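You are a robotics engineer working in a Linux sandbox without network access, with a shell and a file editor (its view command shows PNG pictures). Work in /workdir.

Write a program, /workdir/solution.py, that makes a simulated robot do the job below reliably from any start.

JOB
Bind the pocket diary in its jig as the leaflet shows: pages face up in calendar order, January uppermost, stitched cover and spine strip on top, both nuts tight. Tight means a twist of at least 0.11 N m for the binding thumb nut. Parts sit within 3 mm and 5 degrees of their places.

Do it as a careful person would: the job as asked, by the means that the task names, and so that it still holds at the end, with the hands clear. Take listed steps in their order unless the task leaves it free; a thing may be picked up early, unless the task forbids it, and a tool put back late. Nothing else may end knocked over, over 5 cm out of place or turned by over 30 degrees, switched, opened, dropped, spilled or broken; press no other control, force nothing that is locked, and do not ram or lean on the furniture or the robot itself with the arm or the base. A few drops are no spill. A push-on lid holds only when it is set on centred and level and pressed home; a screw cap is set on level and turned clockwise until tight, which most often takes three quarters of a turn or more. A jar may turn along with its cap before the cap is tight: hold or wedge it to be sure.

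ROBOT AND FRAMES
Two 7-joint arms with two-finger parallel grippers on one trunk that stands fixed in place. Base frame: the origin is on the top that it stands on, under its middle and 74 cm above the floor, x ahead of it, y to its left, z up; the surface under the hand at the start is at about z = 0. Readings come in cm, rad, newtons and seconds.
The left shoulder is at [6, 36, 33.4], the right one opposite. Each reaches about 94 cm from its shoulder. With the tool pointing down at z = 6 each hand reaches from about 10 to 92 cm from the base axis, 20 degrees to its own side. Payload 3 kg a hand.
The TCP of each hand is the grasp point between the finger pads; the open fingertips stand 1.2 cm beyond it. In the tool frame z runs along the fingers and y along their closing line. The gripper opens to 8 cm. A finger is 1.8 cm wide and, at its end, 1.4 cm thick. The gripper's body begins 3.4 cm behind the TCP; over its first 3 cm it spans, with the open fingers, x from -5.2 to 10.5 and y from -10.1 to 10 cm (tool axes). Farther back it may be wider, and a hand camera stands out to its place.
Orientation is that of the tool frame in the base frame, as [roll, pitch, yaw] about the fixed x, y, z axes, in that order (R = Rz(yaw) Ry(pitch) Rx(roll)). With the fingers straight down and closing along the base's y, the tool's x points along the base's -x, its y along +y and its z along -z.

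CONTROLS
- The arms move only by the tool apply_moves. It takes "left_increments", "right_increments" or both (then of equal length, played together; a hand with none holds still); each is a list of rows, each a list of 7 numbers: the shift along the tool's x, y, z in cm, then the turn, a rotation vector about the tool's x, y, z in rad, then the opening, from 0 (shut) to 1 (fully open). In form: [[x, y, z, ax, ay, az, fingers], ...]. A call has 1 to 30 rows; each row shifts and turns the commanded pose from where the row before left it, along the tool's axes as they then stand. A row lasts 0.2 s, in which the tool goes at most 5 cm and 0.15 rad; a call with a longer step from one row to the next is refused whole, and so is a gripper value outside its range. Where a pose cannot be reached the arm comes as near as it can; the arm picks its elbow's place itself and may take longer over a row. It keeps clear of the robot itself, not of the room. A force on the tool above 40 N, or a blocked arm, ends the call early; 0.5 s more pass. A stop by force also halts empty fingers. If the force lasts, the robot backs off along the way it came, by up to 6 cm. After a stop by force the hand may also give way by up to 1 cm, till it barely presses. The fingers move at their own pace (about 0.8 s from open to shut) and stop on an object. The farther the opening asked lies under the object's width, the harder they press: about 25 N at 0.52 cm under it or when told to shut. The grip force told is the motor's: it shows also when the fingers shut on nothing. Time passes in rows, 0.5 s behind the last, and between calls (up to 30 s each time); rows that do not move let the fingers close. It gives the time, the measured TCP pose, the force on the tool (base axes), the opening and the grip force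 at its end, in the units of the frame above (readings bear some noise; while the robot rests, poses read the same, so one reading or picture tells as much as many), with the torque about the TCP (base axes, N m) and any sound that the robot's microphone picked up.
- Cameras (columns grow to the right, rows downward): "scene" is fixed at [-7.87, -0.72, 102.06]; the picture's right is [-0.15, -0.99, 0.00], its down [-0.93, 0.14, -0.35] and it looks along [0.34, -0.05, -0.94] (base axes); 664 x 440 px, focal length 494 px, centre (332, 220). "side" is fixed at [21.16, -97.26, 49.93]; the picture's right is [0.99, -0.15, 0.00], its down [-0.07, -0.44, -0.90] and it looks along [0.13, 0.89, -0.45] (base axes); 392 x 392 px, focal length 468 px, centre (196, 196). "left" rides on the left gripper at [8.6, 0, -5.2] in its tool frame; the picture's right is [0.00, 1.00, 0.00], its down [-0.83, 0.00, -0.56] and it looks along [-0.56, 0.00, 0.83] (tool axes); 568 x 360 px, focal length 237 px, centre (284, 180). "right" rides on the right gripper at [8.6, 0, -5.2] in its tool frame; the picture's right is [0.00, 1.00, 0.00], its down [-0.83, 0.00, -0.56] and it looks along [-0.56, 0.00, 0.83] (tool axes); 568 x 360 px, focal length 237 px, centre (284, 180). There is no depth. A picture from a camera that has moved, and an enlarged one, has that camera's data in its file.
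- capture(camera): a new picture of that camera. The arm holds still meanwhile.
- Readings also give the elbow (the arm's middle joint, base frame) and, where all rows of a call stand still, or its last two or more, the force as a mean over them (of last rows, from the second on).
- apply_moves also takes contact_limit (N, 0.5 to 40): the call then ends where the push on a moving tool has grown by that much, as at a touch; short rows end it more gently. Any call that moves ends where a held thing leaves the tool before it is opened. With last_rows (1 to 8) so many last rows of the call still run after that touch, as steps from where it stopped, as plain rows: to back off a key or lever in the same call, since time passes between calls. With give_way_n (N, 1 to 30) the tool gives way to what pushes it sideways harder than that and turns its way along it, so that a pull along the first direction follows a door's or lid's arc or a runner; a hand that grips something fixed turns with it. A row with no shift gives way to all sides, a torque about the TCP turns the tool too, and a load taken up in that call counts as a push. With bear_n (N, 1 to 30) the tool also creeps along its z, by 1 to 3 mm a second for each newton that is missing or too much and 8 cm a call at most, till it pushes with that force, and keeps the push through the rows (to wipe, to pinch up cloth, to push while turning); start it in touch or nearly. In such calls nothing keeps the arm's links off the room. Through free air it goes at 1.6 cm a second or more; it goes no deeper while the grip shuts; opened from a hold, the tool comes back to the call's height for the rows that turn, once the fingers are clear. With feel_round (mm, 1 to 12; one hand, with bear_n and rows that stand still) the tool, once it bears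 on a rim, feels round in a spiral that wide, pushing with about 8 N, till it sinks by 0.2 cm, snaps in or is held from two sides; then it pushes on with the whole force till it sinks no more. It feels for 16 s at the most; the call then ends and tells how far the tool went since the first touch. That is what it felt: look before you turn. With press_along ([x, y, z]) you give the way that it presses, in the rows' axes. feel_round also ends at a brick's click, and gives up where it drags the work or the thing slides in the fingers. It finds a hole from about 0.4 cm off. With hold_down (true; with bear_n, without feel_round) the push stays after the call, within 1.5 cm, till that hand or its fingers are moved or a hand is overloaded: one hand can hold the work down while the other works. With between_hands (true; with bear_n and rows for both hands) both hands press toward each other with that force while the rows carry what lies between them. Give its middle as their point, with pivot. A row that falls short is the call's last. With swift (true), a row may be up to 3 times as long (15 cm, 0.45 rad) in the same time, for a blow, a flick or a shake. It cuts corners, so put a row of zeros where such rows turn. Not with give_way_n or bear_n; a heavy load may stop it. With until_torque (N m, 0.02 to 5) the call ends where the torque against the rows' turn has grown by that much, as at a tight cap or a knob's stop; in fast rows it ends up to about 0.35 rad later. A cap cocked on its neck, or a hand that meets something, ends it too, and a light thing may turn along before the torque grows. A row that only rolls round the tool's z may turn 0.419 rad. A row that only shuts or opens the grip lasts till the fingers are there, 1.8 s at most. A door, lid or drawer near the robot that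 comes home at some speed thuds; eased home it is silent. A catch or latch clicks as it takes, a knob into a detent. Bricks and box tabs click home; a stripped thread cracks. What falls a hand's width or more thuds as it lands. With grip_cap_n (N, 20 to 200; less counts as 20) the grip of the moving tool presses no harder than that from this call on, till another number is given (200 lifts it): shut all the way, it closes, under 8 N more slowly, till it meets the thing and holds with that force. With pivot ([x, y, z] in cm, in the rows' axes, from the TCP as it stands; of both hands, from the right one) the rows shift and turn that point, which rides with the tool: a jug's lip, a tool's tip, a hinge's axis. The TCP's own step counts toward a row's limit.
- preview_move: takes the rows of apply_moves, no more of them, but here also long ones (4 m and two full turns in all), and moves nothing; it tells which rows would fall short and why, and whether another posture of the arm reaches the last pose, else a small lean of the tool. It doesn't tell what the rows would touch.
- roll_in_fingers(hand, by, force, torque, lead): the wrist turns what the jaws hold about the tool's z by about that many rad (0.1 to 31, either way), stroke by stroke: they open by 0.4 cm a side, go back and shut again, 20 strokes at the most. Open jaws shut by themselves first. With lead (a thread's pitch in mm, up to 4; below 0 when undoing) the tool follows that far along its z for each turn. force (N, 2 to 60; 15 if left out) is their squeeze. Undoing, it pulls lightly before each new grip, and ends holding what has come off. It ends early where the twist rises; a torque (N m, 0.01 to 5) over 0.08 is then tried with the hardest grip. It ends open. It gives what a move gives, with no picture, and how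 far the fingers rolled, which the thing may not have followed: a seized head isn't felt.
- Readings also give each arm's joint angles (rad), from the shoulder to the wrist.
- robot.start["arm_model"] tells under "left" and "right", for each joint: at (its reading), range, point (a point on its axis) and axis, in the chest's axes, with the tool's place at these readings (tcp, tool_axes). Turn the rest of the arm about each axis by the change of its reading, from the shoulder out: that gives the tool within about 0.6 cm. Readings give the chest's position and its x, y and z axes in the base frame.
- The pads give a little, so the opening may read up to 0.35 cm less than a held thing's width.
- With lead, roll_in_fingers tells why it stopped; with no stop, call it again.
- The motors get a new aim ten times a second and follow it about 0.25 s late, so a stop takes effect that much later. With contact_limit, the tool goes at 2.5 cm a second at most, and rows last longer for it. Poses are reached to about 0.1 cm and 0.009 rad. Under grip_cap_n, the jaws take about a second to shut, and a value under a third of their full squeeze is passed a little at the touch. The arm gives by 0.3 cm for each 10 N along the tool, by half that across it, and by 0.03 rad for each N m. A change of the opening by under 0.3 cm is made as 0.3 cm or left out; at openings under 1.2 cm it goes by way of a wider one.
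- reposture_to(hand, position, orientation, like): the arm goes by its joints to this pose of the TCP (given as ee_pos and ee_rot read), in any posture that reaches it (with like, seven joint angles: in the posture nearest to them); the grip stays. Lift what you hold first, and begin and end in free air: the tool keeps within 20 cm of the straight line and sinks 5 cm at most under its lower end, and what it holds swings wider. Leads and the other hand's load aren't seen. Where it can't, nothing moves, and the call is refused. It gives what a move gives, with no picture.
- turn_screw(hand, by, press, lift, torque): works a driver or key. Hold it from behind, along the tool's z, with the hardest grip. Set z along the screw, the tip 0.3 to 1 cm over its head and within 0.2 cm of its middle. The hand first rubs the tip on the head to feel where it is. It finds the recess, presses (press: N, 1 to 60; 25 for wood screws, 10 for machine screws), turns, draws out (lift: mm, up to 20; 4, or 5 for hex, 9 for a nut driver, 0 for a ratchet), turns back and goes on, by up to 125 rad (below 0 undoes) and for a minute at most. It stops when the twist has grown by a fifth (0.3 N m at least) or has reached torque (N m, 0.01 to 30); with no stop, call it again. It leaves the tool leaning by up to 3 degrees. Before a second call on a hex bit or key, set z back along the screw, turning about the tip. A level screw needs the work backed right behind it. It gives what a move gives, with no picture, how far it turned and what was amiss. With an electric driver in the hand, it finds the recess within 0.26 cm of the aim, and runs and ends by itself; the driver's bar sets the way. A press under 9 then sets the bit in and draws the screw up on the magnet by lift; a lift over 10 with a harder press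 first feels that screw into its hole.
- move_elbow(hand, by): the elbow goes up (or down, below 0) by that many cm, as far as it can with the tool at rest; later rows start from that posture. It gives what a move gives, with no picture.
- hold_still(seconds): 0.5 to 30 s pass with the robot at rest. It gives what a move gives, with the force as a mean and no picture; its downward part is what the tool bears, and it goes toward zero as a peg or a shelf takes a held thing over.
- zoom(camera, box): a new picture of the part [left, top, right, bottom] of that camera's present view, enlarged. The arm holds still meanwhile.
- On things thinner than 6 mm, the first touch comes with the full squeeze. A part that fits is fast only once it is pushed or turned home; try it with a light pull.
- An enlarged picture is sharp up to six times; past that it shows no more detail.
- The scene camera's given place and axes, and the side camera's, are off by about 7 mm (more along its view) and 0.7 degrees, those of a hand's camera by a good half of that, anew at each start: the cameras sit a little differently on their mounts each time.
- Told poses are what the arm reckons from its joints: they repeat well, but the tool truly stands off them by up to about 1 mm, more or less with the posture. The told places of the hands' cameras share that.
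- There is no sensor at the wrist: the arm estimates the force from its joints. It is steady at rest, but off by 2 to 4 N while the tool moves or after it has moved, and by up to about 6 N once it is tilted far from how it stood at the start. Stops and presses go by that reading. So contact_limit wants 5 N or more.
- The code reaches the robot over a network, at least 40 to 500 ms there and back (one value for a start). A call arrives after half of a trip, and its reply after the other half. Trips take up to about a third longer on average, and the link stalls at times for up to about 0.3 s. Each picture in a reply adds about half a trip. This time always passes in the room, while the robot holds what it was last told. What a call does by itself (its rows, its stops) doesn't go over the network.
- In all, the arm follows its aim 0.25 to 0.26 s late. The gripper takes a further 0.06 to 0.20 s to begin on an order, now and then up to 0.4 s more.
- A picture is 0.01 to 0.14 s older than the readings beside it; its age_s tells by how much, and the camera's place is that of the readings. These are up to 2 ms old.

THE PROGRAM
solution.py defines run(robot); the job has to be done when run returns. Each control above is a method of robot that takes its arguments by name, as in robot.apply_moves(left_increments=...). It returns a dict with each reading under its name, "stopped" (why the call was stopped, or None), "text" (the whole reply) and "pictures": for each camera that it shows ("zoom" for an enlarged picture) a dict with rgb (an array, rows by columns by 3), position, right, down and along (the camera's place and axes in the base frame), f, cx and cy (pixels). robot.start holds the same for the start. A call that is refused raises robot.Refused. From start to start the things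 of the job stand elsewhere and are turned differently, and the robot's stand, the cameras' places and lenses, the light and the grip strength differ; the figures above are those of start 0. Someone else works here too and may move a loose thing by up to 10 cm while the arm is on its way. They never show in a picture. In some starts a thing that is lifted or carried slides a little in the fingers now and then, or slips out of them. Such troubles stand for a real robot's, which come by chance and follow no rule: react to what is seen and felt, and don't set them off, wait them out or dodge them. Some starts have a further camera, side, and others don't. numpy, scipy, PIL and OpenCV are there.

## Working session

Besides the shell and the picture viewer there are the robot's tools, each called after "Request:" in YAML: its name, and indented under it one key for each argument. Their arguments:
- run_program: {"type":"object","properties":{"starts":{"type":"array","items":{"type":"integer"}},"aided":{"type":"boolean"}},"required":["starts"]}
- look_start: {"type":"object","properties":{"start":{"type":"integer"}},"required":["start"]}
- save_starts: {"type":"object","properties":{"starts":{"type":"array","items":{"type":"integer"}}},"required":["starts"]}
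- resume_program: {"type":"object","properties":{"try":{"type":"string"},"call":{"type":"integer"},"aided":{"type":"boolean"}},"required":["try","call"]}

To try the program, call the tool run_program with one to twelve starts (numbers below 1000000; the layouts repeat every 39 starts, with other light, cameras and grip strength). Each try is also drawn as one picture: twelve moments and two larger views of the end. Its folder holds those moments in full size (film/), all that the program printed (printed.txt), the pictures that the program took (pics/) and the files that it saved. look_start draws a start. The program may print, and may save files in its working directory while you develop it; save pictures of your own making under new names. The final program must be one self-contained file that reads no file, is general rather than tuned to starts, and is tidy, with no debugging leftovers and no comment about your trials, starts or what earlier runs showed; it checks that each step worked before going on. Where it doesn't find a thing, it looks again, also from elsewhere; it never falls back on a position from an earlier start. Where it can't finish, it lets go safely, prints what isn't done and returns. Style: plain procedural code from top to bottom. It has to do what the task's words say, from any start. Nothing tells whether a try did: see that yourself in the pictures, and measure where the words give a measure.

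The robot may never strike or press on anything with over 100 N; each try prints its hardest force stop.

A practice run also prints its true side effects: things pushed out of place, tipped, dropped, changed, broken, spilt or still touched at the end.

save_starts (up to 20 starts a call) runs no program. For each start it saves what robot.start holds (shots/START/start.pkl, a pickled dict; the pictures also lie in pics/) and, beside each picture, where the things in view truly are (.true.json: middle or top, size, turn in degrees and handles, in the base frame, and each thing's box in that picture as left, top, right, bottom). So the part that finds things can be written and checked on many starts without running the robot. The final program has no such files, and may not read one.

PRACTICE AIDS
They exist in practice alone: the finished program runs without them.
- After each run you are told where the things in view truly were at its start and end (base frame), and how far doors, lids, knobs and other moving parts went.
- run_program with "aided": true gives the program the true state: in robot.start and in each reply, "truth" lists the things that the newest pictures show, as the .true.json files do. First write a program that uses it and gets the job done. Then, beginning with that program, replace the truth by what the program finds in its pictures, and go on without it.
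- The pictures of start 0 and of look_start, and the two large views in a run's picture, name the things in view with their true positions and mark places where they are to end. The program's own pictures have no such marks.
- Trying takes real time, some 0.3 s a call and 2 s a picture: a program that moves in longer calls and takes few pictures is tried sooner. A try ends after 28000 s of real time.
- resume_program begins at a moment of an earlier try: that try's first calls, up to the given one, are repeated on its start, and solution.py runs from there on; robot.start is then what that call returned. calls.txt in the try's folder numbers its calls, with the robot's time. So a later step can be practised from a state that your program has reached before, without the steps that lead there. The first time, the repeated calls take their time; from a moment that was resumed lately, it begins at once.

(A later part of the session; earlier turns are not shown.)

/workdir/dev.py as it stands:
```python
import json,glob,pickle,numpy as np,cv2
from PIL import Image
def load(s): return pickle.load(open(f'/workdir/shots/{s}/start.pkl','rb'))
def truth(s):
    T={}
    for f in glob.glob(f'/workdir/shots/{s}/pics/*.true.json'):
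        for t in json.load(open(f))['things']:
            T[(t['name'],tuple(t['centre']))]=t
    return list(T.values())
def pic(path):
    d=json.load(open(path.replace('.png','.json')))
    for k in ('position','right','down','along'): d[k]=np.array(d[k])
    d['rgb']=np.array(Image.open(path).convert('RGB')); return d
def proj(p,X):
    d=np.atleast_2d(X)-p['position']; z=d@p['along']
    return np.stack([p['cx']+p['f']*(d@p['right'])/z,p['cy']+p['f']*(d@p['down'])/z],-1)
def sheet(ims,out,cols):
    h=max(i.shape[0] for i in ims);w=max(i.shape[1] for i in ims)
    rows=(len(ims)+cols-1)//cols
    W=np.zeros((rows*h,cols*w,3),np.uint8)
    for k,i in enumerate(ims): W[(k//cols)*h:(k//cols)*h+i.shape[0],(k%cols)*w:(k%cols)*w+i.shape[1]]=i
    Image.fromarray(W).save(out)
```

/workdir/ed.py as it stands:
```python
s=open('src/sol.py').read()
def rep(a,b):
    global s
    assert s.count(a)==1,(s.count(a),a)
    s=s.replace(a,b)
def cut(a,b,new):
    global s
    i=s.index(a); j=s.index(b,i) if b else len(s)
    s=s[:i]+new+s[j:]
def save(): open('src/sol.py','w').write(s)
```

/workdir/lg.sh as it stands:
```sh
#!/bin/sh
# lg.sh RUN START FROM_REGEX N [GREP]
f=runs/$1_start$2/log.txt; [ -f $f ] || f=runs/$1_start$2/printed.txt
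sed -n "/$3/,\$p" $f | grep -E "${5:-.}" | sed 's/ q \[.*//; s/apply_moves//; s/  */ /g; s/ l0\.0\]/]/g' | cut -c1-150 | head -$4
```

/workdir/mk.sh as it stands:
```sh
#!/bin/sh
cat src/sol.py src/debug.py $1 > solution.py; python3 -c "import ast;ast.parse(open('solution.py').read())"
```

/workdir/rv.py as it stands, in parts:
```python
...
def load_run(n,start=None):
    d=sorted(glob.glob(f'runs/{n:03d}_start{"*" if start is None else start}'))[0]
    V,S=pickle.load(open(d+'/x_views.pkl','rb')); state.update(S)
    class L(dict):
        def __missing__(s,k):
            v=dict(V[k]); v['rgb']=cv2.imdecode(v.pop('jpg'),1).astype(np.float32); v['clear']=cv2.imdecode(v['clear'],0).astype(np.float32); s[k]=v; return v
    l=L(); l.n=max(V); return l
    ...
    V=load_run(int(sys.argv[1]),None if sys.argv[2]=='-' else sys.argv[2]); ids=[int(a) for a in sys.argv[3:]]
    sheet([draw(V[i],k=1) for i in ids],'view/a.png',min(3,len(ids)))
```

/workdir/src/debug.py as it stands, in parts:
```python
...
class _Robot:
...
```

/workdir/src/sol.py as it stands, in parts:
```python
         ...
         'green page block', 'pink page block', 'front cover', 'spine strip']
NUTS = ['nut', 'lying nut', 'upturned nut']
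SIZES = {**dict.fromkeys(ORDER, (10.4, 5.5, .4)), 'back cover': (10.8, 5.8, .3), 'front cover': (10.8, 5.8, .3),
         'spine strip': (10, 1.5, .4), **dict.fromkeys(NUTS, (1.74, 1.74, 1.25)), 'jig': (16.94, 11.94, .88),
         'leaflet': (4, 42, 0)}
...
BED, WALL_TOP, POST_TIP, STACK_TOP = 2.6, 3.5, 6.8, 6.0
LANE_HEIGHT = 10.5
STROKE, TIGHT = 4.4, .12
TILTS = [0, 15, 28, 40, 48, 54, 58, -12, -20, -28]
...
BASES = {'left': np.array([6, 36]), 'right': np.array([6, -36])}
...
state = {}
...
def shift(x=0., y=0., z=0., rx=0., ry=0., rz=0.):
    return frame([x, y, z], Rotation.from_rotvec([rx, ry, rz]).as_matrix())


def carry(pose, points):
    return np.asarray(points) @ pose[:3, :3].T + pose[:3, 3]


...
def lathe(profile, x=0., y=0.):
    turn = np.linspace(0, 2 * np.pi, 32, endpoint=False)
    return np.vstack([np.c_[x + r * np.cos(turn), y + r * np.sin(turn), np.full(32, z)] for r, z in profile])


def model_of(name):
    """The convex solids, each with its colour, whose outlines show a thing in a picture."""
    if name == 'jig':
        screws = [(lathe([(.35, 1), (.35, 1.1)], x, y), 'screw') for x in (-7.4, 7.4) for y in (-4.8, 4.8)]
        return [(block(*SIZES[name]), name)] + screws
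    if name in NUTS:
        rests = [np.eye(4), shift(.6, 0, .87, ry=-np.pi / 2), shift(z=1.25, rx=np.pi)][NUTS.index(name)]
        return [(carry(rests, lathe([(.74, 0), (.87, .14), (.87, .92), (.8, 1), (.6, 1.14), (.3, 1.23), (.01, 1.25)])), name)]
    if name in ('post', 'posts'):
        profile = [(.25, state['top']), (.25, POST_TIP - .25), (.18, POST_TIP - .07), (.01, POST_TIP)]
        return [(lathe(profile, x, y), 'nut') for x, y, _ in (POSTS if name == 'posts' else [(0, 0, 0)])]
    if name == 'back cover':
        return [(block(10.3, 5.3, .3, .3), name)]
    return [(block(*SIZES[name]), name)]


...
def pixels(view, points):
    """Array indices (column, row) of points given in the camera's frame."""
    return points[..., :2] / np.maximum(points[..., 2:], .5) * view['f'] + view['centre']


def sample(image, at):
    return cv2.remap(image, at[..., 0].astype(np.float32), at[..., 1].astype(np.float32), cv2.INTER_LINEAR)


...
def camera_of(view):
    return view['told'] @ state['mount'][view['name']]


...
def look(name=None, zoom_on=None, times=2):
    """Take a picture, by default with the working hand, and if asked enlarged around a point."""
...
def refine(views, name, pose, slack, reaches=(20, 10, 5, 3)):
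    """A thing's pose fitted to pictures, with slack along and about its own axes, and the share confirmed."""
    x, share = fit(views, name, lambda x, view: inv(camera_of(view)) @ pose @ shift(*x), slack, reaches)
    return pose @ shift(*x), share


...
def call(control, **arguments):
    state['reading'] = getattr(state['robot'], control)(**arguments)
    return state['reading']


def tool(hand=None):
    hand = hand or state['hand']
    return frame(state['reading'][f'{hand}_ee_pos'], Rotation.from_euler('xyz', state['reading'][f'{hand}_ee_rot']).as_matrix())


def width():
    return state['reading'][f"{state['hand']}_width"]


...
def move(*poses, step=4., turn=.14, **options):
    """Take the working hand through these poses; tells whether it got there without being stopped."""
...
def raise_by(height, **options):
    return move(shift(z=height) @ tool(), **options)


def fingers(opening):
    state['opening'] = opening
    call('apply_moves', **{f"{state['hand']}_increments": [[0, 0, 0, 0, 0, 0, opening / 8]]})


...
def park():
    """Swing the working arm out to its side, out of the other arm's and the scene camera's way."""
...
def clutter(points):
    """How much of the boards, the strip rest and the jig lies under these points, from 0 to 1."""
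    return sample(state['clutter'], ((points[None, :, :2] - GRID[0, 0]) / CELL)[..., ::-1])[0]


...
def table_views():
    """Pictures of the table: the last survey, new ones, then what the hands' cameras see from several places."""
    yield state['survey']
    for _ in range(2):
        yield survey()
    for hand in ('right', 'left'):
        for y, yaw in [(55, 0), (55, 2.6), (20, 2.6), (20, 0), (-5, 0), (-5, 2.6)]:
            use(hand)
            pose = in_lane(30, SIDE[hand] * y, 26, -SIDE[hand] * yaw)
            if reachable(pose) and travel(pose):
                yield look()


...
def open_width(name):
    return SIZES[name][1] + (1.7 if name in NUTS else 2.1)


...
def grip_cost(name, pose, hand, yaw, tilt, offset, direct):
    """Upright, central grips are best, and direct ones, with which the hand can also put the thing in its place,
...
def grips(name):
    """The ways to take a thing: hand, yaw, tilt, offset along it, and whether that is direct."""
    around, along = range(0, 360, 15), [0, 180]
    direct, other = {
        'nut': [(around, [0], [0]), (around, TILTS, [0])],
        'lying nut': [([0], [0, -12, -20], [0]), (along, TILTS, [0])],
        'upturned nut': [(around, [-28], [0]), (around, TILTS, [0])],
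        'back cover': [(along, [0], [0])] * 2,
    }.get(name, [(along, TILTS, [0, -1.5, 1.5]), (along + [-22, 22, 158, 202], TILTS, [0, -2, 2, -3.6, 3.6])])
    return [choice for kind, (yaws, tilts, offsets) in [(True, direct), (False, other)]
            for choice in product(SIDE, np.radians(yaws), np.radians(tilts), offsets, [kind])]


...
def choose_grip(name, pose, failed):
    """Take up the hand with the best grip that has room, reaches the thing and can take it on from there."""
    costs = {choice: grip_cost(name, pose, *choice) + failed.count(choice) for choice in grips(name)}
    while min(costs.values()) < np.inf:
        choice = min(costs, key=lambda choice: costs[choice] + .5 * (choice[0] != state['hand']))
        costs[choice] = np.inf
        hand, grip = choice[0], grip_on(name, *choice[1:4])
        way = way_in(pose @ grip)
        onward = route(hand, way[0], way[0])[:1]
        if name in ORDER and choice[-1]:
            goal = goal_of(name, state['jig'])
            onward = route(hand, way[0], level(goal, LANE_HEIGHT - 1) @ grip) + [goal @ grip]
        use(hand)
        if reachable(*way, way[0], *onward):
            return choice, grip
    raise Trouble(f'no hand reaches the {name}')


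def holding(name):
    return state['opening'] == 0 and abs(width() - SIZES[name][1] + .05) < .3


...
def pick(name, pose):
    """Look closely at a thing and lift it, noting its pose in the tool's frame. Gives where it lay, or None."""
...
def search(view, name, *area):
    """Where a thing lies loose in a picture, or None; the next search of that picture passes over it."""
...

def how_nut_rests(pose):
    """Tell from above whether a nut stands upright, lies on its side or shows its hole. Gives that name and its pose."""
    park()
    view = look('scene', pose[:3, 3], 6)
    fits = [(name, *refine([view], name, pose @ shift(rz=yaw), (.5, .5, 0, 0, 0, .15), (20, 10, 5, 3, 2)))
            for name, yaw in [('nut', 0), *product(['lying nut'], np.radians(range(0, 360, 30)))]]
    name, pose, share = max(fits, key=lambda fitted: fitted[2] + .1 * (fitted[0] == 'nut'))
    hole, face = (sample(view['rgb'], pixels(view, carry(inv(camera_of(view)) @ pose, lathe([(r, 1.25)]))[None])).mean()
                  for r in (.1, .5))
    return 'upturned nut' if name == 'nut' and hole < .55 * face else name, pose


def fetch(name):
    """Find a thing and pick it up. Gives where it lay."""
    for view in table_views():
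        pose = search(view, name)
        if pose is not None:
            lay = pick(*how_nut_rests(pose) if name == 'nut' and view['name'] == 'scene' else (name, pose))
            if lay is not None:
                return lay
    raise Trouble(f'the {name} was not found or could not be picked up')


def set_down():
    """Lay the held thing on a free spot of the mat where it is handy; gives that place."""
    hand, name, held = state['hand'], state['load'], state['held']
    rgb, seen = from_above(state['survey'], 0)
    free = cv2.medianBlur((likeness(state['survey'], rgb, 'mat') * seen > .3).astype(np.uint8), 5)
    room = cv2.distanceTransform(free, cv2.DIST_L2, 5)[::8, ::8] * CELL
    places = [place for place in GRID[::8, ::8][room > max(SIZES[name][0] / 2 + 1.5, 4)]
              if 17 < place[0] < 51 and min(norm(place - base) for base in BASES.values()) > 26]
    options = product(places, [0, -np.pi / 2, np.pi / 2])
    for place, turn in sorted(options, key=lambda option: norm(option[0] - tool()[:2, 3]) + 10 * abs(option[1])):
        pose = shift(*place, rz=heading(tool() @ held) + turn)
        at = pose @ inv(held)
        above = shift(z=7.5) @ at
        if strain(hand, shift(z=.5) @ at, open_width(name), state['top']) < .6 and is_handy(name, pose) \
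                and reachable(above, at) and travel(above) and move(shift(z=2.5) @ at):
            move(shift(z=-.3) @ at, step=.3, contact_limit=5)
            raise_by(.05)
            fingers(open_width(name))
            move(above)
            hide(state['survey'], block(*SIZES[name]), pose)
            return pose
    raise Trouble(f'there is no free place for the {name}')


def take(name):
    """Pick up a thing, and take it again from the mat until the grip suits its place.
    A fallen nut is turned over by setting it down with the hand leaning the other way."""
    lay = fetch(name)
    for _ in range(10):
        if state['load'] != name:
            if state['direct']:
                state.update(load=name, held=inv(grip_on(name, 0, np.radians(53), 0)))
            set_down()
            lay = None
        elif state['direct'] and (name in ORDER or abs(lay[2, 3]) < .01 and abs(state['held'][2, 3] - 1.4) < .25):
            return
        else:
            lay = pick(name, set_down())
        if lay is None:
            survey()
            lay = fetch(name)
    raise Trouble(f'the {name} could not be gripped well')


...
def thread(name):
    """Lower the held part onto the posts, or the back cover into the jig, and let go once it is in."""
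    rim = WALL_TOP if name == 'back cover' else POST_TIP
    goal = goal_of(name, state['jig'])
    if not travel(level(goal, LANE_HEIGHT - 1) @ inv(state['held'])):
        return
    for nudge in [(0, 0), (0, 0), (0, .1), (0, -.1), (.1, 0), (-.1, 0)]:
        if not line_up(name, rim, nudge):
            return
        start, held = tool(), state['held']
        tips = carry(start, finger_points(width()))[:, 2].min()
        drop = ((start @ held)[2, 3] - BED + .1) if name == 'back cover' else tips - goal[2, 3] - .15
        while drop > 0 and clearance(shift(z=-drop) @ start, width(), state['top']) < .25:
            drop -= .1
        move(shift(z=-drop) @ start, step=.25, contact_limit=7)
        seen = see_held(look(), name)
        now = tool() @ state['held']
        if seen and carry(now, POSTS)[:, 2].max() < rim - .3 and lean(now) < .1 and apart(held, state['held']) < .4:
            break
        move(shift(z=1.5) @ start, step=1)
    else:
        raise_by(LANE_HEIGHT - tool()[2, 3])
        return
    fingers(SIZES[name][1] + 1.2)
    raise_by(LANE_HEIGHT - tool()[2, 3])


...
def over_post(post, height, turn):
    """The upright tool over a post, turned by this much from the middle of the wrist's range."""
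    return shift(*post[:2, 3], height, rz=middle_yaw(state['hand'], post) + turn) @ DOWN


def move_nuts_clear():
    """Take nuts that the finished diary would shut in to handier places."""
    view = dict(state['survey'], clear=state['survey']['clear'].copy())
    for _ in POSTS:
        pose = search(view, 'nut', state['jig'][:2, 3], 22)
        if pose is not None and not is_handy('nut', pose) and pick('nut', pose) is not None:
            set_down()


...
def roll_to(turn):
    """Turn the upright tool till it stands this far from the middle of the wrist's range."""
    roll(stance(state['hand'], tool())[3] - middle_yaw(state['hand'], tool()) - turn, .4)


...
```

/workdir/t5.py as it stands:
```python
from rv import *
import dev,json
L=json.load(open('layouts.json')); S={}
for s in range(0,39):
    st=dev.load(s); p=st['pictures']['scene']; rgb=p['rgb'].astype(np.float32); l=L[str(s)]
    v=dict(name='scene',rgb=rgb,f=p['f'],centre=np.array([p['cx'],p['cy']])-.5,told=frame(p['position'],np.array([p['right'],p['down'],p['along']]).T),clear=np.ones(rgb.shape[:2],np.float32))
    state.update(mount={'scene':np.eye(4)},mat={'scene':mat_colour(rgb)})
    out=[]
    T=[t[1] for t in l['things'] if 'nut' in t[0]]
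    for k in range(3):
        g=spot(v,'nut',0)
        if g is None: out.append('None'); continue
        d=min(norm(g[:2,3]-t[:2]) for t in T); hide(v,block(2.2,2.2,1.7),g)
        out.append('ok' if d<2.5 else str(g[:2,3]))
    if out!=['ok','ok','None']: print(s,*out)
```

```bash
cd /workdir && ./lg.sh 035 21 " fasten 1" 400 "grip |!|= pick|close_on|how_nut|pick |fingers 0" | head -44 | cut -c1-140; echo; ./lg.sh 035 7 " fasten 1" 400 "grip |!|= pick|close_on|how_nut|pick |fingers 0" | head -26 | cut -c1-140
```

```text
564s c344 = how_nut_rests (lying nut,[28.45 -43.35 -0.00 y-68.7])
564s c344 pick lying nut [28.45 -43.35 -0.00 y-68.7]
570s c346 grip left [ 0. -12.] (0, True) previews 21
580s c351 ! stopped in row 7 (left hand): touch; the commanded [29.15, -43.16, 3.03] F [0.1, 0.6, 1.1] w 3.42 q 
583s c352 = close_on False
585s c355 grip left [ 0. -20.] (0, True) previews 22
590s c360 ! stopped in row 11 (left hand): touch; the commande [29.3, -43.59, 2.13] F [-1.1, 0.2, 1.6] w 3.42 q 
594s c361 = close_on False
596s c364 grip left [ 0. -12.] (0, True) previews 23
604s c371 grip left [ 0. -20.] (0, True) previews 24
610s c376 ! stopped in row 10 (left hand): touch; the commande [29.31, -43.66, 2.1] F [-1.8, 0.0, 1.3] w 3.42 q 
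615s c377 = close_on False
617s c380 grip left [ 0. -12.] (0, True) previews 25
624s c386 = pick None
636s c390 = how_nut_rests (lying nut,[28.42 -43.31 -0.00 y113.8])
636s c390 pick lying nut [28.42 -43.31 -0.00 y113.8]
642s c392 grip right [ 0. -20.] (0, True) previews 26
649s c397 ! stopped in row 9 (right hand): touch; the commande [29.13, -43.23, 2.67] F [-0.4, -1.6, 0.8] w 3.42 q 
653s c398 = close_on False
655s c401 grip right [ 0. -12.] (0, True) previews 27
662s c406 ! stopped in row 7 (right hand): touch; the commande [28.88, -43.14, 2.75] F [-1.0, -1.4, 0.7] w 3.42 q 
666s c407 = close_on False
684s c413 grip right [ 0. -20.] (0, True) previews 28
691s c418 ! stopped in row 7 (right hand): touch; the commande [29.32, -43.45, 2.57] F [-1.0, -0.6, 0.4] w 3.42 q 
694s c419 = close_on False
696s c422 grip right [ 0. -12.] (0, True) previews 29
704s c427 ! stopped in row 9 (right hand): touch; the commande [28.97, -43.26, 2.73] F [-1.5, -1.0, 2.9] w 3.42 q 
707s c428 = close_on False
725s c434 grip right [ 0. -20.] (0, True) previews 30
733s c439 ! stopped in row 7 (right hand): touch; the commande [29.14, -43.34, 2.7] F [-0.5, -1.1, 1.0] w 3.42 q 
736s c440 = close_on False
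738s c442 = pick None
748s c446 = how_nut_rests (lying nut,[28.36 -43.17 -0.00 y-65.2])
748s c446 pick lying nut [28.36 -43.17 -0.00 y-65.2]
753s c448 grip left [ 0. -12.] (0, True) previews 31
765s c455 grip left [ 0. -20.] (0, True) previews 32
770s c460 ! stopped in row 9 (left hand): touch; the commanded [28.95, -42.85, 3.09] F [1.5, -0.2, 0.7] w 3.42 q 
774s c461 = close_on False
776s c464 grip left [ 0. -12.] (0, True) previews 33
781s c469 ! stopped in row 7 (left hand): touch; the commanded [28.87, -42.81, 3.02] F [-2.3, 1.7, 1.8] w 3.42 q 
784s c470 = close_on False
786s c473 grip left [ 0. -20.] (0, True) previews 34
792s c478 ! stopped in row 7 (left hand): touch; the commanded [28.89, -42.79, 3.1] F [-2.3, 0.7, 1.1] w 3.42 q 
795s c479 = close_on False

657s c357 = how_nut_rests (lying nut,[27.67 -36.55 -0.00 y118.6])
657s c357 pick lying nut [27.67 -36.55 -0.00 y118.6]
664s c359 grip left [0. 0.] (0, True) previews 21
678s c365 ! stopped in row 13 (left hand): touch; the commande [27.31, -35.56, 1.77] F [-0.2, -0.3, 2.1] w 3.45 q 
683s c366 = close_on False
685s c370 grip left [0. 0.] (0, True) previews 23
695s c376 ! stopped in row 1 (left hand): the force on the too [27.6, -36.17, 1.75] F [0.5, -0.7, -0.2] w 2.98 q 
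696s c376 fingers 0 -> 2.98 [27.60 -36.17 1.75 y120.7 l0.1]
696s c376 = close_on False
718s c384 grip right [ 0. -20.] (0, True) previews 25
729s c389 ! stopped in row 11 (right hand): touch; the command [27.53, -35.95, 2.05] F [-0.2, 1.4, 0.3] w 3.4 q 
734s c390 = close_on False
754s c397 grip left [180. -12.] (0, False) previews 27
779s c403 grip right [ 0. -12.] (0, True) previews 28
786s c405 = pick None
798s c409 = how_nut_rests (nut,[27.71 -36.68 -0.00 y-0.1])
798s c409 pick nut [27.71 -36.68 -0.00 y-0.1]
807s c411 grip left [30. 0.] (0, True) previews 29
818s c416 ! stopped in row 11 (left hand): touch; the commande [28.43, -36.16, 1.76] F [0.1, 0.7, 2.4] w 3.48 q 
824s c418 fingers 0 -> 1.68 [28.40 -36.03 1.84 y30.1 l0.1]
824s c418 = close_on True
827s c420 = pick [28.44 -35.96 -0.00 y-0.1]
840s c427 pick nut [18.00 -2.00 0.00 y-0.1]
840s c428 grip left [30. 0.] (0, True) previews 31
854s c434 fingers 0 -> 1.68 [17.33 -2.44 1.40 y29.8 l0.3]
854s c434 = close_on True
```

```bash
cd /workdir && grep -n -B3 -A3 "out of reach" runs/035_start10/log.txt | cut -c1-260 | sed 's/  */ /g' | head -24; echo; grep -B6 -A10 "is_seated False" runs/035_start14/log.txt | sed 's/ q \[.*//; s/  */ /g' | cut -c1-150; python3 -c "
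import json
L=json.load(open('layouts.json')); print(type(L)); print(str(L[21] if isinstance(L,list) else L['21'])[:100])"
```

```text
74-148s c84 refine (v23) purple ([24.67 -28.13 1.99 y-0.9 l0.3],1.00) d [-0.08 -0.13 -0.01] T[24.7, -28.0] z2.0 y-1 l0
75-148s c84 refine (v23) purple ([24.67 -28.13 2.00 y-0.9 l0.0],1.00) d [-0. 0. -0.] T[24.7, -28.0] z2.0 y-1 l0
76-148s c84 share 1.00
77:148s c85 ! apply_moves left hand out of reach, approached as far as the arm can: row 2 (row 2: the arm would meet the robot's body; short by 2.3 cm and 0.017 rad) [24.97, -28.17, 8.1] F [1.4, -1.8, 0.9] w 7.6 q [0.796, 0.799, 0.555, 1.7, -0.557, 0.8
78-151s c86 refine (v23,v24) purple ([24.72 -28.13 1.99 y-0.9 l0.2],1.00) d [ 0.05 0. -0.01] T[24.7, -28.0] z2.0 y-1 l0
79-151s c86 refine (v23,v24) purple ([24.70 -28.13 2.00 y-0.9 l0.0],0.99) d [-0.01 -0. -0. ] T[24.7, -28.0] z2.0 y-1 l0
80-151s c86 share 0.98
--
383-475s c302 refine (v103) nut ([22.36 -35.59 -0.00 y1.0 l0.0],1.00) d [ 0. -0. -0.] T[22.3, -35.5] z0.0 y-30 l0
384-475s c302 refine (v103) nut ([22.36 -35.59 -0.00 y1.0 l0.0],1.00) d [ 0. 0. -0.] T[22.3, -35.5] z0.0 y-30 l0
385-475s c302 share 1.00
386:475s c303 ! apply_moves left hand out of reach, approached as far as the arm can: row 2 (row 2: the arm would meet the robot's body; short by 0.5 cm and 0.0 rad) [22.29, -35.58, 4.9] F [-0.6, -0.8, 1.2] w 3.47 q [0.965, 1.045, 0.531, 1.321, -0.569,
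387-477s c304 refine (v103,v104) nut ([22.40 -35.62 -0.04 y1.2 l0.0],1.00) d [ 0.04 -0.02 -0.04] T[22.3, -35.5] z0.0 y-30 l0
388-477s c304 refine (v103,v104) nut ([22.38 -35.60 -0.00 y1.2 l0.0],1.00) d [-0.02 0.02 -0. ] T[22.3, -35.5] z0.0 y-30 l0
389-477s c304 refine (v103,v104) nut ([22.38 -35.60 -0.00 y1.3 l0.0],1.00) d [ 0. 0. -0.] T[22.3, -35.5] z0.0 y-30 l0
--
391-482s c306 fingers 0 -> 0.0 [22.34 -35.62 2.77 y-43.7 l0.3] q [ 1.2 1.01 0.19 1.32 -0.22 0.84 0.69]
392-482s c306 = close_on False
393-483s c307 fingers 3.44 -> 3.4 [22.34 -35.62 2.76 y-43.7 l0.3] q [ 1.2 1.01 0.19 1.32 -0.22 0.84 0.69]
394:483s c308 ! apply_moves left hand out of reach, approached as far as the arm can: row 2 (row 2: the arm would meet the other arm; short by 1.9 cm and 0.0 rad) [22.45, -35.56, 7.05] F [0.7, 0.4, 1.3] w 3.4 q [1.194, 0.922, 0.201, 1.365, -0.213, 0.87
395-484s c311 grip left [210. 0.] (0, True) previews 26
396-491s c313 spot v105 nut [22.25 -35.50 -0.00 y0.0 l0.0] T[22.3, -35.5] z0.0 y-30 l0
397-491s c313 refine (v105) nut ([22.32 -35.47 -0.00 y1.4 l0.0],0.89) d [ 0.07 0.03 -0. ] T[22.3, -35.5] z0.0 y-30 l0

472s c249 = fetch [22.75 -14.12 2.00 y1.6 l0.0]
472s c249 thread front cover
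472s c250 ! apply_moves stopped in row 4 (left hand): the held thing left [28.04, -9.27, 10.46] F [-1.8, -2.1, -0.9] w 0.0 q 
474s c250 = thread None
476s c252 refine (v83) jig ([26.47 -0.03 -0.00 y-0.1 l0.0],0.96) d [-0.02 -0.01 -0. ] 
476s c252 refine (v83) front ([26.40 -0.08 5.21 y-0.2 l0.4],0.11) d [-0.08 -0. -0.09] T[27.0, -14.1] z2.0 y1 l0
476s c252 = is_seated False
476s c252 fetch front cover
476s c252 spot v1 front None 
476s c252 survey
486s c255 = survey v84
486s c255 spot v84 front [27.00 -14.25 2.00 y0.0 l0.0] T[27.0, -14.1] z2.0 y1 l0
486s c255 pick front cover [27.00 -14.25 2.00 y0.0 l0.0]
498s c257 grip left [0. 0.] (0, True) previews 26
504s c259 spot v85 front [27.00 -14.25 2.00 y0.0 l0.0] T[27.0, -14.1] z2.0 y1 l0
504s c259 refine (v85) front ([26.91 -14.10 1.98 y1.3 l0.5],1.00) d [-0.09 0.15 -0.02] T[27.0, -14.1] z2.0 y1 l0
504s c259 refine (v85) front ([26.90 -14.10 2.00 y1.3 l0.0],1.00) d [-0.01 0. -0. ] T[27.0, -14.1] z2.0 y1 l0
<class 'dict'>
{'jig': [[32.1, -4.2], 0], 'things': [['back cover', [29.5, 11.3, 4.1], -70.0], ['purple page block'
```

```bash
cd /workdir && cat > t17.py <<'E'
from rv import *
import re
ims=[]
for d in sorted(glob.glob('runs/03[45]_start*')):
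    run,s=int(d[5:8]),d.split('start')[1]
    L=open(d+'/log.txt').read().split('\n'); V=None; seen=set()
    for i,l in enumerate(L):
        if '= how_nut_rests' not in l: continue
        rows=L[i-13:i]; sh=[float(re.search(r'\],([\d.]+)\)',r)[1]) for r in rows]; n=int(re.search(r'\(v(\d+)',rows[0])[1]); T=rows[0].split(' T')[-1]
        key=T[:12]
        if (sh[0]<.85 or max(sh[1:])>.8 or 'upturn' in l) and key not in seen:
            seen.add(key)
            V=V or load_run(run,s); v=V[n]
            print(run,s,n,sh[0],max(sh[1:]),l.split('rests')[1][:8],T)
            h,w=v['rgb'].shape[:2]; x=[float(a) for a in re.search(r'\[(\S+) (\S+) (\S+)',l).groups()]
            u=pixels(v,carry(inv(camera_of(v)),[x[0],x[1],.6])); c=cv2.getRectSubPix(v['rgb'],(100,100),(float(u[0]),float(u[1]))).clip(0,255).astype(np.uint8); c=cv2.resize(c,None,fx=1.5,fy=1.5); cv2.putText(c,f"{s}:{n}",(2,12),0,.4,(255,255,0),1); ims.append(c)
sheet(ims,'view/a.png',8)
E
python3 t17.py
```

```text
34 0 29 1.0 0.82  (nut,[3 [40.0, -43.0] z0.0 y73 l0
34 0 34 1.0 0.82  (nut,[4 [47.4, -21.9] z0.0 y-82 l0
34 0 35 0.08 0.53  (lying  [40.1, -43.0] z0.0 y-1 l0
34 0 43 0.61 0.7  (nut,[3 [40.0, -43.1] z0.0 y-75 l0
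34 0 51 0.17 0.65  (lying  [40.0, 33.0] z0.0 y210 l0
34 11 27 0.67 0.6  (nut,[3 [39.9, -33.0] z0.6 y220 l0
34 11 37 0.6 0.64  (nut,[3 [40.0, -32.9] z0.6 y219 l0
34 11 47 0.66 0.66  (nut,[4 [40.1, -33.0] z0.6 y218 l0
34 26 28 0.11 0.61  (lying  [39.7, 32.8] z0.0 y-35 l0
34 26 36 1.0 0.7  (upturn [41.1, -39.1] z0.0 y26 l180
34 26 43 0.62 1.0  (lying  [50.3, -42.5] z-0.3 y-32 l90
34 26 52 0.11 0.58  (lying  [39.6, 32.8] z0.0 y93 l0
35 10 102 0.64 0.69  (nut,[2 [22.3, -35.5] z0.0 y-30 l0
35 10 108 0.66 0.57  (nut,[1 [17.9, -0.1] z0.0 y-17 l0
35 13 105 0.71 0.58  (nut,[1 [18.7, -1.9] z0.0 y173 l0
35 17 116 0.78 0.59  (nut,[1 [13.4, -2.5] z0.0 y85 l0
35 19 103 0.7 0.75  (nut,[2 [26.6, -24.9] z-0.3 y259 l33
35 21 101 0.58 0.92  (lying  [29.1, -43.3] z-0.3 y102 l41
35 21 113 0.55 0.86  (lying  [29.0, -43.1] z-0.3 y106 l34
35 30 103 0.82 0.62  (nut,[8 [8.4, -1.6] z0.0 y141 l0
35 33 104 0.67 0.75  (nut,[3 [35.6, -68.0] z0.0 y52 l0
35 33 120 0.73 0.69  (nut,[2 [24.6, -29.3] z6.6 y238 l0
35 35 97 0.68 0.68  (nut,[3 [36.7, -43.3] z0.6 y72 l0
35 35 109 0.83 0.61  (nut,[3 [35.6, -43.6] z0.6 y220 l0
35 5 111 0.65 0.64  (nut,[1 [18.0, -2.0] z0.0 y-47 l0
35 7 104 0.72 0.62  (nut,[1 [17.7, -8.9] z0.0 y234 l0
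35 7 108 0.59 0.73  (lying  [27.6, -36.2] z0.6 y139 l0
35 7 118 0.63 0.71  (nut,[2 [27.7, -36.4] z0.6 y139 l0
```

View /workdir/view/a.png

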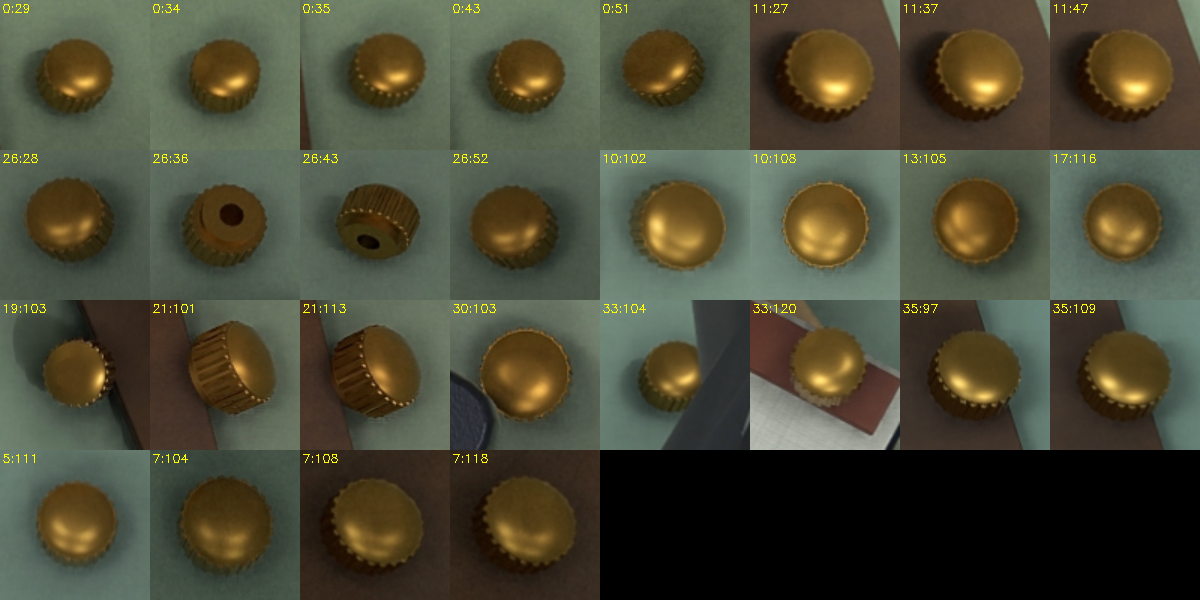

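```bash
cd /workdir && ./lg.sh 035 21 "c344 pick" 16 | cut -c1-125; ./lg.sh 035 21 "c479 " 400 "grip |!|= pick|close_on|how_nut|pick |fingers 0" | head -24 | cut -c1-125; python3 rv.py 35 21 102 103 104 105 114 115
```

```text
795s c479 = close_on False
797s c482 grip left [ 0. -12.] (0, True) previews 35
805s c488 = pick None
824s c494 pick nut [29.00 -43.00 0.00 y0.0]
824s c495 grip right [285. 28.] (0, False) previews 37
832s c500 ! stopped in row 10 (right hand): touch; the command [29.03, -43.53, 2.25] F [-1.8, -0.8, -0.8] w 3.42 q 
837s c502 fingers 0 -> 0.0 [29.04 -43.53 2.32 y-74.9 l28.0]
837s c502 = close_on False
840s c505 grip right [300. 28.] (0, False) previews 38
847s c510 ! stopped in row 11 (right hand): touch; the command [28.89, -42.43, 1.9] F [-2.3, -0.8, 0.9] w 3.39 q 
853s c512 fingers 0 -> 1.66 [28.77 -42.53 1.99 y-60.2 l28.3]
853s c512 = close_on True
855s c514 = pick [28.68 -42.20 -0.00 y-0.2]
858s c518 ! stopped in row 10 (right hand): touch; the command [34.1, -48.36, 1.97] F [-0.9, -1.9, 0.7] w 1.66 q 
863s c521 pick nut [34.00 -48.00 0.00 y-0.3]
863s c522 grip right [0. 0.] (0, True) previews 40
875s c528 fingers 0 -> 1.7 [33.96 -48.02 1.42 y0.2 l0.1]
875s c528 = close_on True
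877s c530 = pick [33.90 -48.08 -0.00 y0.0]
887s c536 ! stopped in row 3 (right hand): it sank and bears a the right tool went since the first touch: [0.1, -0.02, -0.02]
896s c540 fingers 0 -> 1.7 [28.23 -3.11 7.47 y-133.1 l0.1]
905s c545 fingers 0 -> 1.7 [28.22 -3.07 7.44 y-133.2 l0.4]
914s c550 fingers 0 -> 1.7 [28.20 -3.08 7.46 y-133.4 l0.3]
923s c555 fingers 0 -> 1.7 [28.24 -3.10 7.44 y-133.5 l0.2]
```

View /workdir/view/a.png

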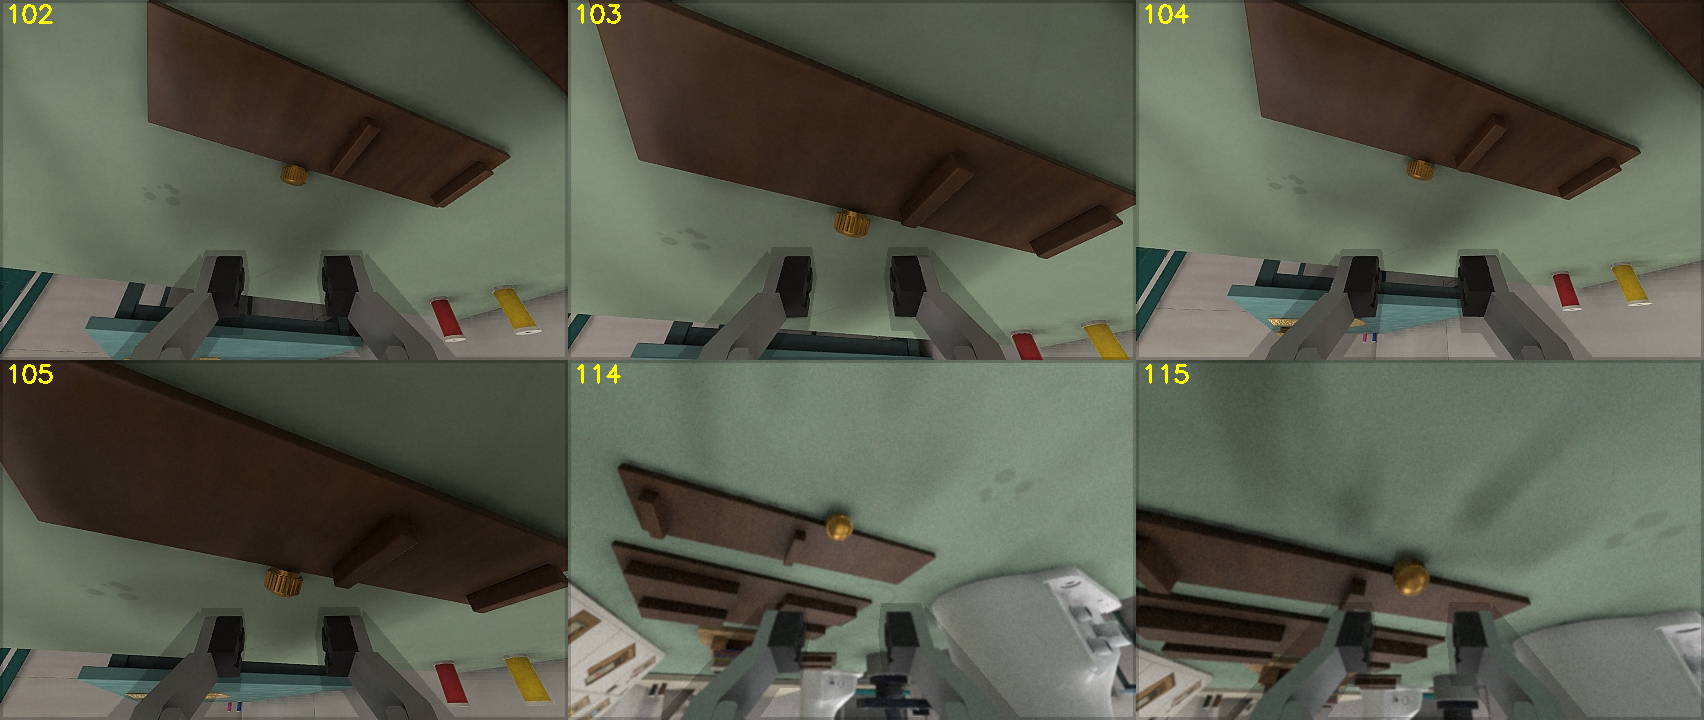

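```bash
cd /workdir && python3 - <<'E'
import glob,re
for d in sorted(glob.glob('runs/035_start*')):
    z=None; out=[]
    for l in open(d+'/log.txt'):
        m=re.search(r'fingers 0 -> \S+ \[\S+ \S+ (\S+)',l)
        if m and float(m[1])<3: z=float(m[1])
        m=re.search(r'first touch: \[(.*?)\] \[(.*?)\] F \[(.*?)\]',l)
        if m:
            w=eval(m[1]); p=eval(m[2]); out.append(f"held {z} end {6.8-p[2]+z:.2f} first {6.8-p[2]+z+w[2]:.2f}")
    print(d[9:],out)
E
ls exp; cat exp/t5.py | head -40
```

```text
start1 ['held 1.46 end 0.36 first 0.38', 'held 1.47 end 0.34 first 0.33']
start10 ['held 1.48 end 0.40 first 0.18', 'held 1.37 end 0.35 first 0.37']
start13 ['held 1.5 end 0.36 first 0.37', 'held 1.35 end 0.32 first 0.36']
start14 ['held 1.39 end 0.30 first 0.34', 'held 1.38 end 0.39 first 0.37']
start17 ['held 1.36 end 0.24 first -0.01', 'held 1.43 end 0.38 first 0.38']
start19 ['held 1.43 end 0.32 first 0.13', 'held 1.36 end 0.36 first 0.37']
start21 ['held 1.39 end 0.47 first 0.43', 'held 1.42 end 0.39 first 0.37']
start30 ['held 1.37 end 0.33 first 0.35', 'held 1.42 end 0.36 first 0.35']
start33 ['held 1.42 end 0.34 first 0.34', 'held 1.48 end 0.39 first 0.42']
start35 ['held 1.37 end 0.16 first 0.19', 'held 1.44 end 0.34 first 0.36']
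start5 ['held 1.42 end 0.37 first 0.39', 'held 1.35 end 0.44 first 0.37']
start7 ['held 1.46 end 0.38 first 0.38', 'held 1.4 end 0.37 first 0.35']
e2.py
e3.py
e4.py
e5.py
e5a.py
e6.py
e6a.py
e7.py
e8.py
e9.py
kin.py
lib.py
t1.py
t2.py
t3.py
t4.py
t5.py
t6.py

def run(robot):
    state.update(robot=robot, reading=robot.start, hand=None, load=None, opening=3.4, mat={}, seat=np.eye(4), top=BED, mount=dict.fromkeys(['scene', *SIDE], np.eye(4)))
    for hand in SIDE:
        state['hand'] = hand
        park()
    survey()
    state['jig'] = shift(31.6, -5); state['leaflet'] = shift(54, -7)
    use('right')
    for t in (0, 28, 40, 48, 54, 58, -28):
        row = ''
        for y in range(0, 360, 30):
            way = way_in(shift(8.4, -1.6) @ grip_on('nut', np.radians(y), np.radians(t), 0))
            row += f" {y}:{'Y' if reachable(*way) else '-'}{min(clearance(w, 3.4, 6) for w in way):.1f}"
        print(t, row)
```

```bash
cd /workdir && python3 - <<'E'
exec(open('ed.py').read())
rep("NUTS = ['nut', 'lying nut', 'upturned nut']","NUTS = ['nut', 'propped nut', 'lying nut', 'upturned nut']")
rep("""        rests = [np.eye(4), shift(.6, 0, .87, ry=-np.pi / 2), shift(z=1.25, rx=np.pi)][NUTS.index(name)]
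""","""        rests = {'lying nut': shift(.6, 0, .87, ry=-np.pi / 2), 'upturned nut': shift(z=1.25, rx=np.pi)}.get(name, np.eye(4))
""")
rep("(1.7 if name in NUTS else 2.1)","(1.3 if name in NUTS else 2.1)")
rep("""        'nut': [(around, [0], [0]), (around, TILTS, [0])],
""","""        **dict.fromkeys(['nut', 'propped nut'], [(around, [0], [0]), (around, TILTS, [0])]),
""")
rep("""    costs = {choice: grip_cost(name, pose, *choice) + failed.count(choice) for choice in grips(name)}
""","""    costs = {choice: grip_cost(name, pose, *choice) + .1 * max(norm(pose[:2, 3] - BASES[choice[0]]) - 60, 0)
             + sum((choice == other) + 2 * np.cos(choice[1] - other[1]) ** 2 for other in failed) for choice in grips(name)}
""")
rep("abs(width() - SIZES[name][1] + .05) < .3","abs(width() - SIZES[name][1] + .05) < (.6 if name == 'propped nut' else .3)")
cut("def how_nut_rests","def fetch",'''def how_nut_rests(view, pose):
    """Tell from above whether a nut on the bare mat stands upright, lies on its side or shows its hole.
    Any other nut counts as propped. Gives that name and the nut's pose."""
    if view['name'] != 'scene' or pose[2, 3] > 0 or clutter(carry(pose, lathe([(1.5, 0)]))).max() > .3:
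        return 'propped nut', pose
    park()
    view = look('scene', pose[:3, 3], 6)
    fits = [(name, *refine([view], name, pose @ shift(rz=yaw), (.5, .5, 0, 0, 0, .15), (20, 10, 5, 3)))
            for name, yaw in [('nut', 0), *product(['lying nut'], np.radians(range(0, 360, 30)))]]
    name, pose, share = max(fits, key=lambda fitted: max(fitted[2] + .1, .87) if fitted[0] == 'nut' else fitted[2])
    hole, face = (sample(view['rgb'], pixels(view, carry(inv(camera_of(view)) @ pose, lathe([(r, 1.25)]))[None])).mean()
                  for r in (.1, .5))
    return 'upturned nut' if name == 'nut' and hole < .55 * face else name, pose


''')
rep("lay = pick(*how_nut_rests(pose) if name == 'nut' and view['name'] == 'scene' else (name, pose))","lay = pick(*how_nut_rests(view, pose) if name == 'nut' else (name, pose))")
rep("move(shift(z=-.3) @ at, step=.3, contact_limit=5)","move(shift(z=-1) @ at, step=.3, contact_limit=5)")
rep("""            if state['direct']:
                state.update(load=name""","""            if state['direct'] and state['load'] != 'propped nut':
                state.update(load=name""")
rep("and pick('nut', pose) is not None:","and pick(*how_nut_rests(view, pose)) is not None:")
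cut("    for _ in range(2):\n        for above in (.7, .35)","    raise_by(LANE_HEIGHT - tool()[2, 3])\n    return None",'''    still = {f"{state['hand']}_increments": [[0] * 7] * 3}
    for _ in range(2):
        for above in (.7, .35):
            move(shift(*carry(post, [0, 0, POST_TIP + above]) - carry(tool(), base)) @ tool(), step=.5)
        if not holding('nut'):
            return None
        call('apply_moves', **still, bear_n=5)
        least = .27
        if POST_TIP - carry(tool(), base)[2] < least:
            least = 0 if 'it sank' in call('apply_moves', **still, bear_n=5, feel_round=3)['text'] else .15
        if least < POST_TIP - carry(tool(), base)[2] < .65:
            move(shift(*post[:2, 3] - carry(tool(), base)[:2]) @ tool(), step=.2)
            fingers(3)
            return post
''')
save()
E
grep -n "set_down()" src/sol.py; sed -n '/^def move_nuts_clear/,/^def start_nut/p' src/sol.py
cat > exp/t7.py <<'E'

def run(robot):
    robot = _Robot(robot)
    state.update(robot=robot, reading=robot.start, hand='right', load=None, opening=3, mat={}, wide={}, seat=np.eye(4), top=6)
    post = shift(28.32, -3.12)
    def T(): r = state['reading']; return f"{r['right_wrist_torque'][2]:.3f}"
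    def row(a, n=1, still=0, **o): return call('apply_moves', right_increments=[[0,0,0,0,0,a,state['opening']/8]]*n + [[0,0,0,0,0,0,state['opening']/8]]*still, **o)
    try:
        for trial, (h, dx) in enumerate([(1.42, 0), (1.42, 0), (1.3, 0), (1.7, 0), (1.42, .4)]):
            roll_to(STROKE / 2)
            move(over_post(post, STACK_TOP + h, STROKE / 2) @ shift(dx), step=.5); t0 = T()
            fingers(0); out = [t0, T()]
            for k in range(8):
                row(.04, 2); out.append(T())
            row(.04, 10); out.append('|' + T()); row(0, 1, 3); out.append(T())
            row(.4, 3); out.append('|' + T()); row(0, 1, 3); out.append(T())
            print(h, dx, 'grip', state['reading']['right_gripper_force'], *out)
            fingers(3)
        roll_to(0)
        r = call('roll_in_fingers', hand='right', by=2, force=60, torque=.12, lead=1); print(r['text'][:330], T())
        r = call('roll_in_fingers', hand='right', by=2, force=60, torque=.2, lead=1); print(r['text'][:330], T())
    except Exception:
        print(_tb.format_exc()[-400:])
E
./mk.sh exp/t7.py
```

```text
730:def set_down():
762:            set_down()
767:            lay = pick(name, set_down())
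856:            set_down()
875:            set_down()
953:            set_down()
973:            set_down()
def move_nuts_clear():
    """Take nuts that the finished diary would shut in to handier places."""
    view = dict(state['survey'], clear=state['survey']['clear'].copy())
    for _ in POSTS:
        pose = search(view, 'nut', state['jig'][:2, 3], 22)
        if pose is not None and not is_handy('nut', pose) and pick(*how_nut_rests(view, pose)) is not None:
            set_down()


def start_nut(post):
```

Request:
resume_program:
  try: "035_start35"
  call: 465
  aided: true

```text
start 35: the program ran to its end; ended at 856 s after 83 calls; force stops 0; side effects: none; picture: runs/036_start35/film.png
truly, at the start (base frame, cm): back cover middle [29.1, 6.7, 4.1], turned -90.0 degrees; purple page block middle [22.9, -28.6, 2.2], turned -89.0 degrees; orange page block middle [15.3, 15.8, 2.2], turned -90.0 degrees; blue page block middle [36.5, -19.3, 2.2], turned -89.0 degrees; yellow page block middle [15.3, 6.8, 2.2], turned -90.0 degrees; green page block middle [36.7, -28.2, 2.2], turned -89.0 degrees; pink page block middle [29.1, 15.8, 2.2], turned -90.0 degrees; stitched front cover middle [22.7, -19.6, 2.2], turned -89.0 degrees; spine strip middle [44.5, -40.3, 1.8], turned -84.0 degrees; binding thumb nut middle [33.2, -48.3, 0.6], turned 108.0 degrees; binding thumb nut middle [36.7, -43.3, 1.2], turned -18.0 degrees; leaflet middle [58.7, 5.3, 13.3], turned -92.0 degrees; strip rest middle [39.5, -40.8, 0.8], turned -84.0 degrees; cotton reel middle [67.6, -55.0, 2.8], turned -90.0 degrees; cotton reel middle [62.6, -62.0, 2.8], turned -90.0 degrees; gathering board middle [29.7, -24.0, 1.0], turned -89.0 degrees
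truly, at the end (base frame, cm): back cover middle [31.6, -5.0, 4.7], turned -90.0 degrees; purple page block middle [31.6, -4.9, 3.1], turned -89.0 degrees; orange page block middle [31.6, -4.9, 3.5], turned -90.0 degrees; blue page block middle [31.7, -4.9, 3.9], turned -90.0 degrees; yellow page block middle [31.6, -5.0, 4.3], turned -90.0 degrees; green page block middle [31.7, -5.0, 4.7], turned -90.0 degrees; pink page block middle [31.6, -4.9, 5.1], turned -90.0 degrees; stitched front cover middle [31.6, -5.0, 5.4], turned -90.0 degrees; spine strip middle [31.6, -3.1, 5.8], turned -90.0 degrees; binding thumb nut middle [28.3, -3.1, 6.6], turned -53.0 degrees; binding thumb nut middle [34.9, -3.1, 6.6], turned 167.0 degrees; gathering board middle [22.2, 11.2, 1.0], turned -90.0 degrees; gathering board middle [29.7, -24.0, 1.0], turned -89.0 degrees; leaflet middle [58.7, 5.3, 13.3], turned -92.0 degrees; strip rest middle [39.5, -40.9, 0.8], turned -84.0 degrees
1.42 0 grip 30.3 0.010 0.010 -0.020 -0.170 -0.110 -0.050 -0.080 -0.060 -0.090 -0.100 |-0.110 -0.130 |-0.280 -0.260
1.42 0 grip 29.2 -0.160 -0.170 -0.140 -0.230 -0.110 -0.050 -0.120 -0.050 -0.050 -0.130 |-0.060 -0.060 |-0.260 -0.270
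1.3 0 grip 30.1 -0.130 -0.090 -0.210 -0.190 -0.220 -0.210 -0.130 -0.040 -0.040 -0.190 |-0.060 -0.110 |-0.260 -0.260
1.7 0 grip 29.7 -0.130 -0.210 -0.060 -0.080 -0.030 -0.090 -0.090 -0.100 0.000 -0.040 |-0.040 -0.120 |-0.210 -0.140
1.42 0.4 grip 29.8 -0.070 -0.030 -0.050 -0.070 -0.050 -0.220 -0.140 -0.020 -0.040 -0.030 |0.120 0.050 |-0.150 -0.160
clock: 841.6
left_ee_pos: [4.99, 85.99, 35.03]
left_ee_rot: [3.138, -0.002, -1.595]
left_force: [0.7, -0.8, -0.4]
left_mean force: [0.76, -0.81, -0.32]
left_wrist_torque: [0.05, 0.15, 0.1]
left_width: 6.97
left_gripper_force: 0.2
left_joint angles: [0.67, 0.234, -2.307, 2.194, 0.188, 1.115, -0.188]
left_elbow: [11.28, 39.59, 65. -0.140
clock: 856.4
left_ee_pos: [4.99, 85.99, 35.03]
left_ee_rot: [3.138, -0.002, -1.595]
left_force: [0.7, -0.9, -0.3]
left_mean force: [0.77, -0.81, -0.32]
left_wrist_torque: [0.05, 0.14, 0.11]
left_width: 6.97
left_gripper_force: 0.0
left_joint angles: [0.67, 0.234, -2.307, 2.194, 0.188, 1.115, -0.188]
left_elbow: [11.28, 39.59, 65 -0.200
```

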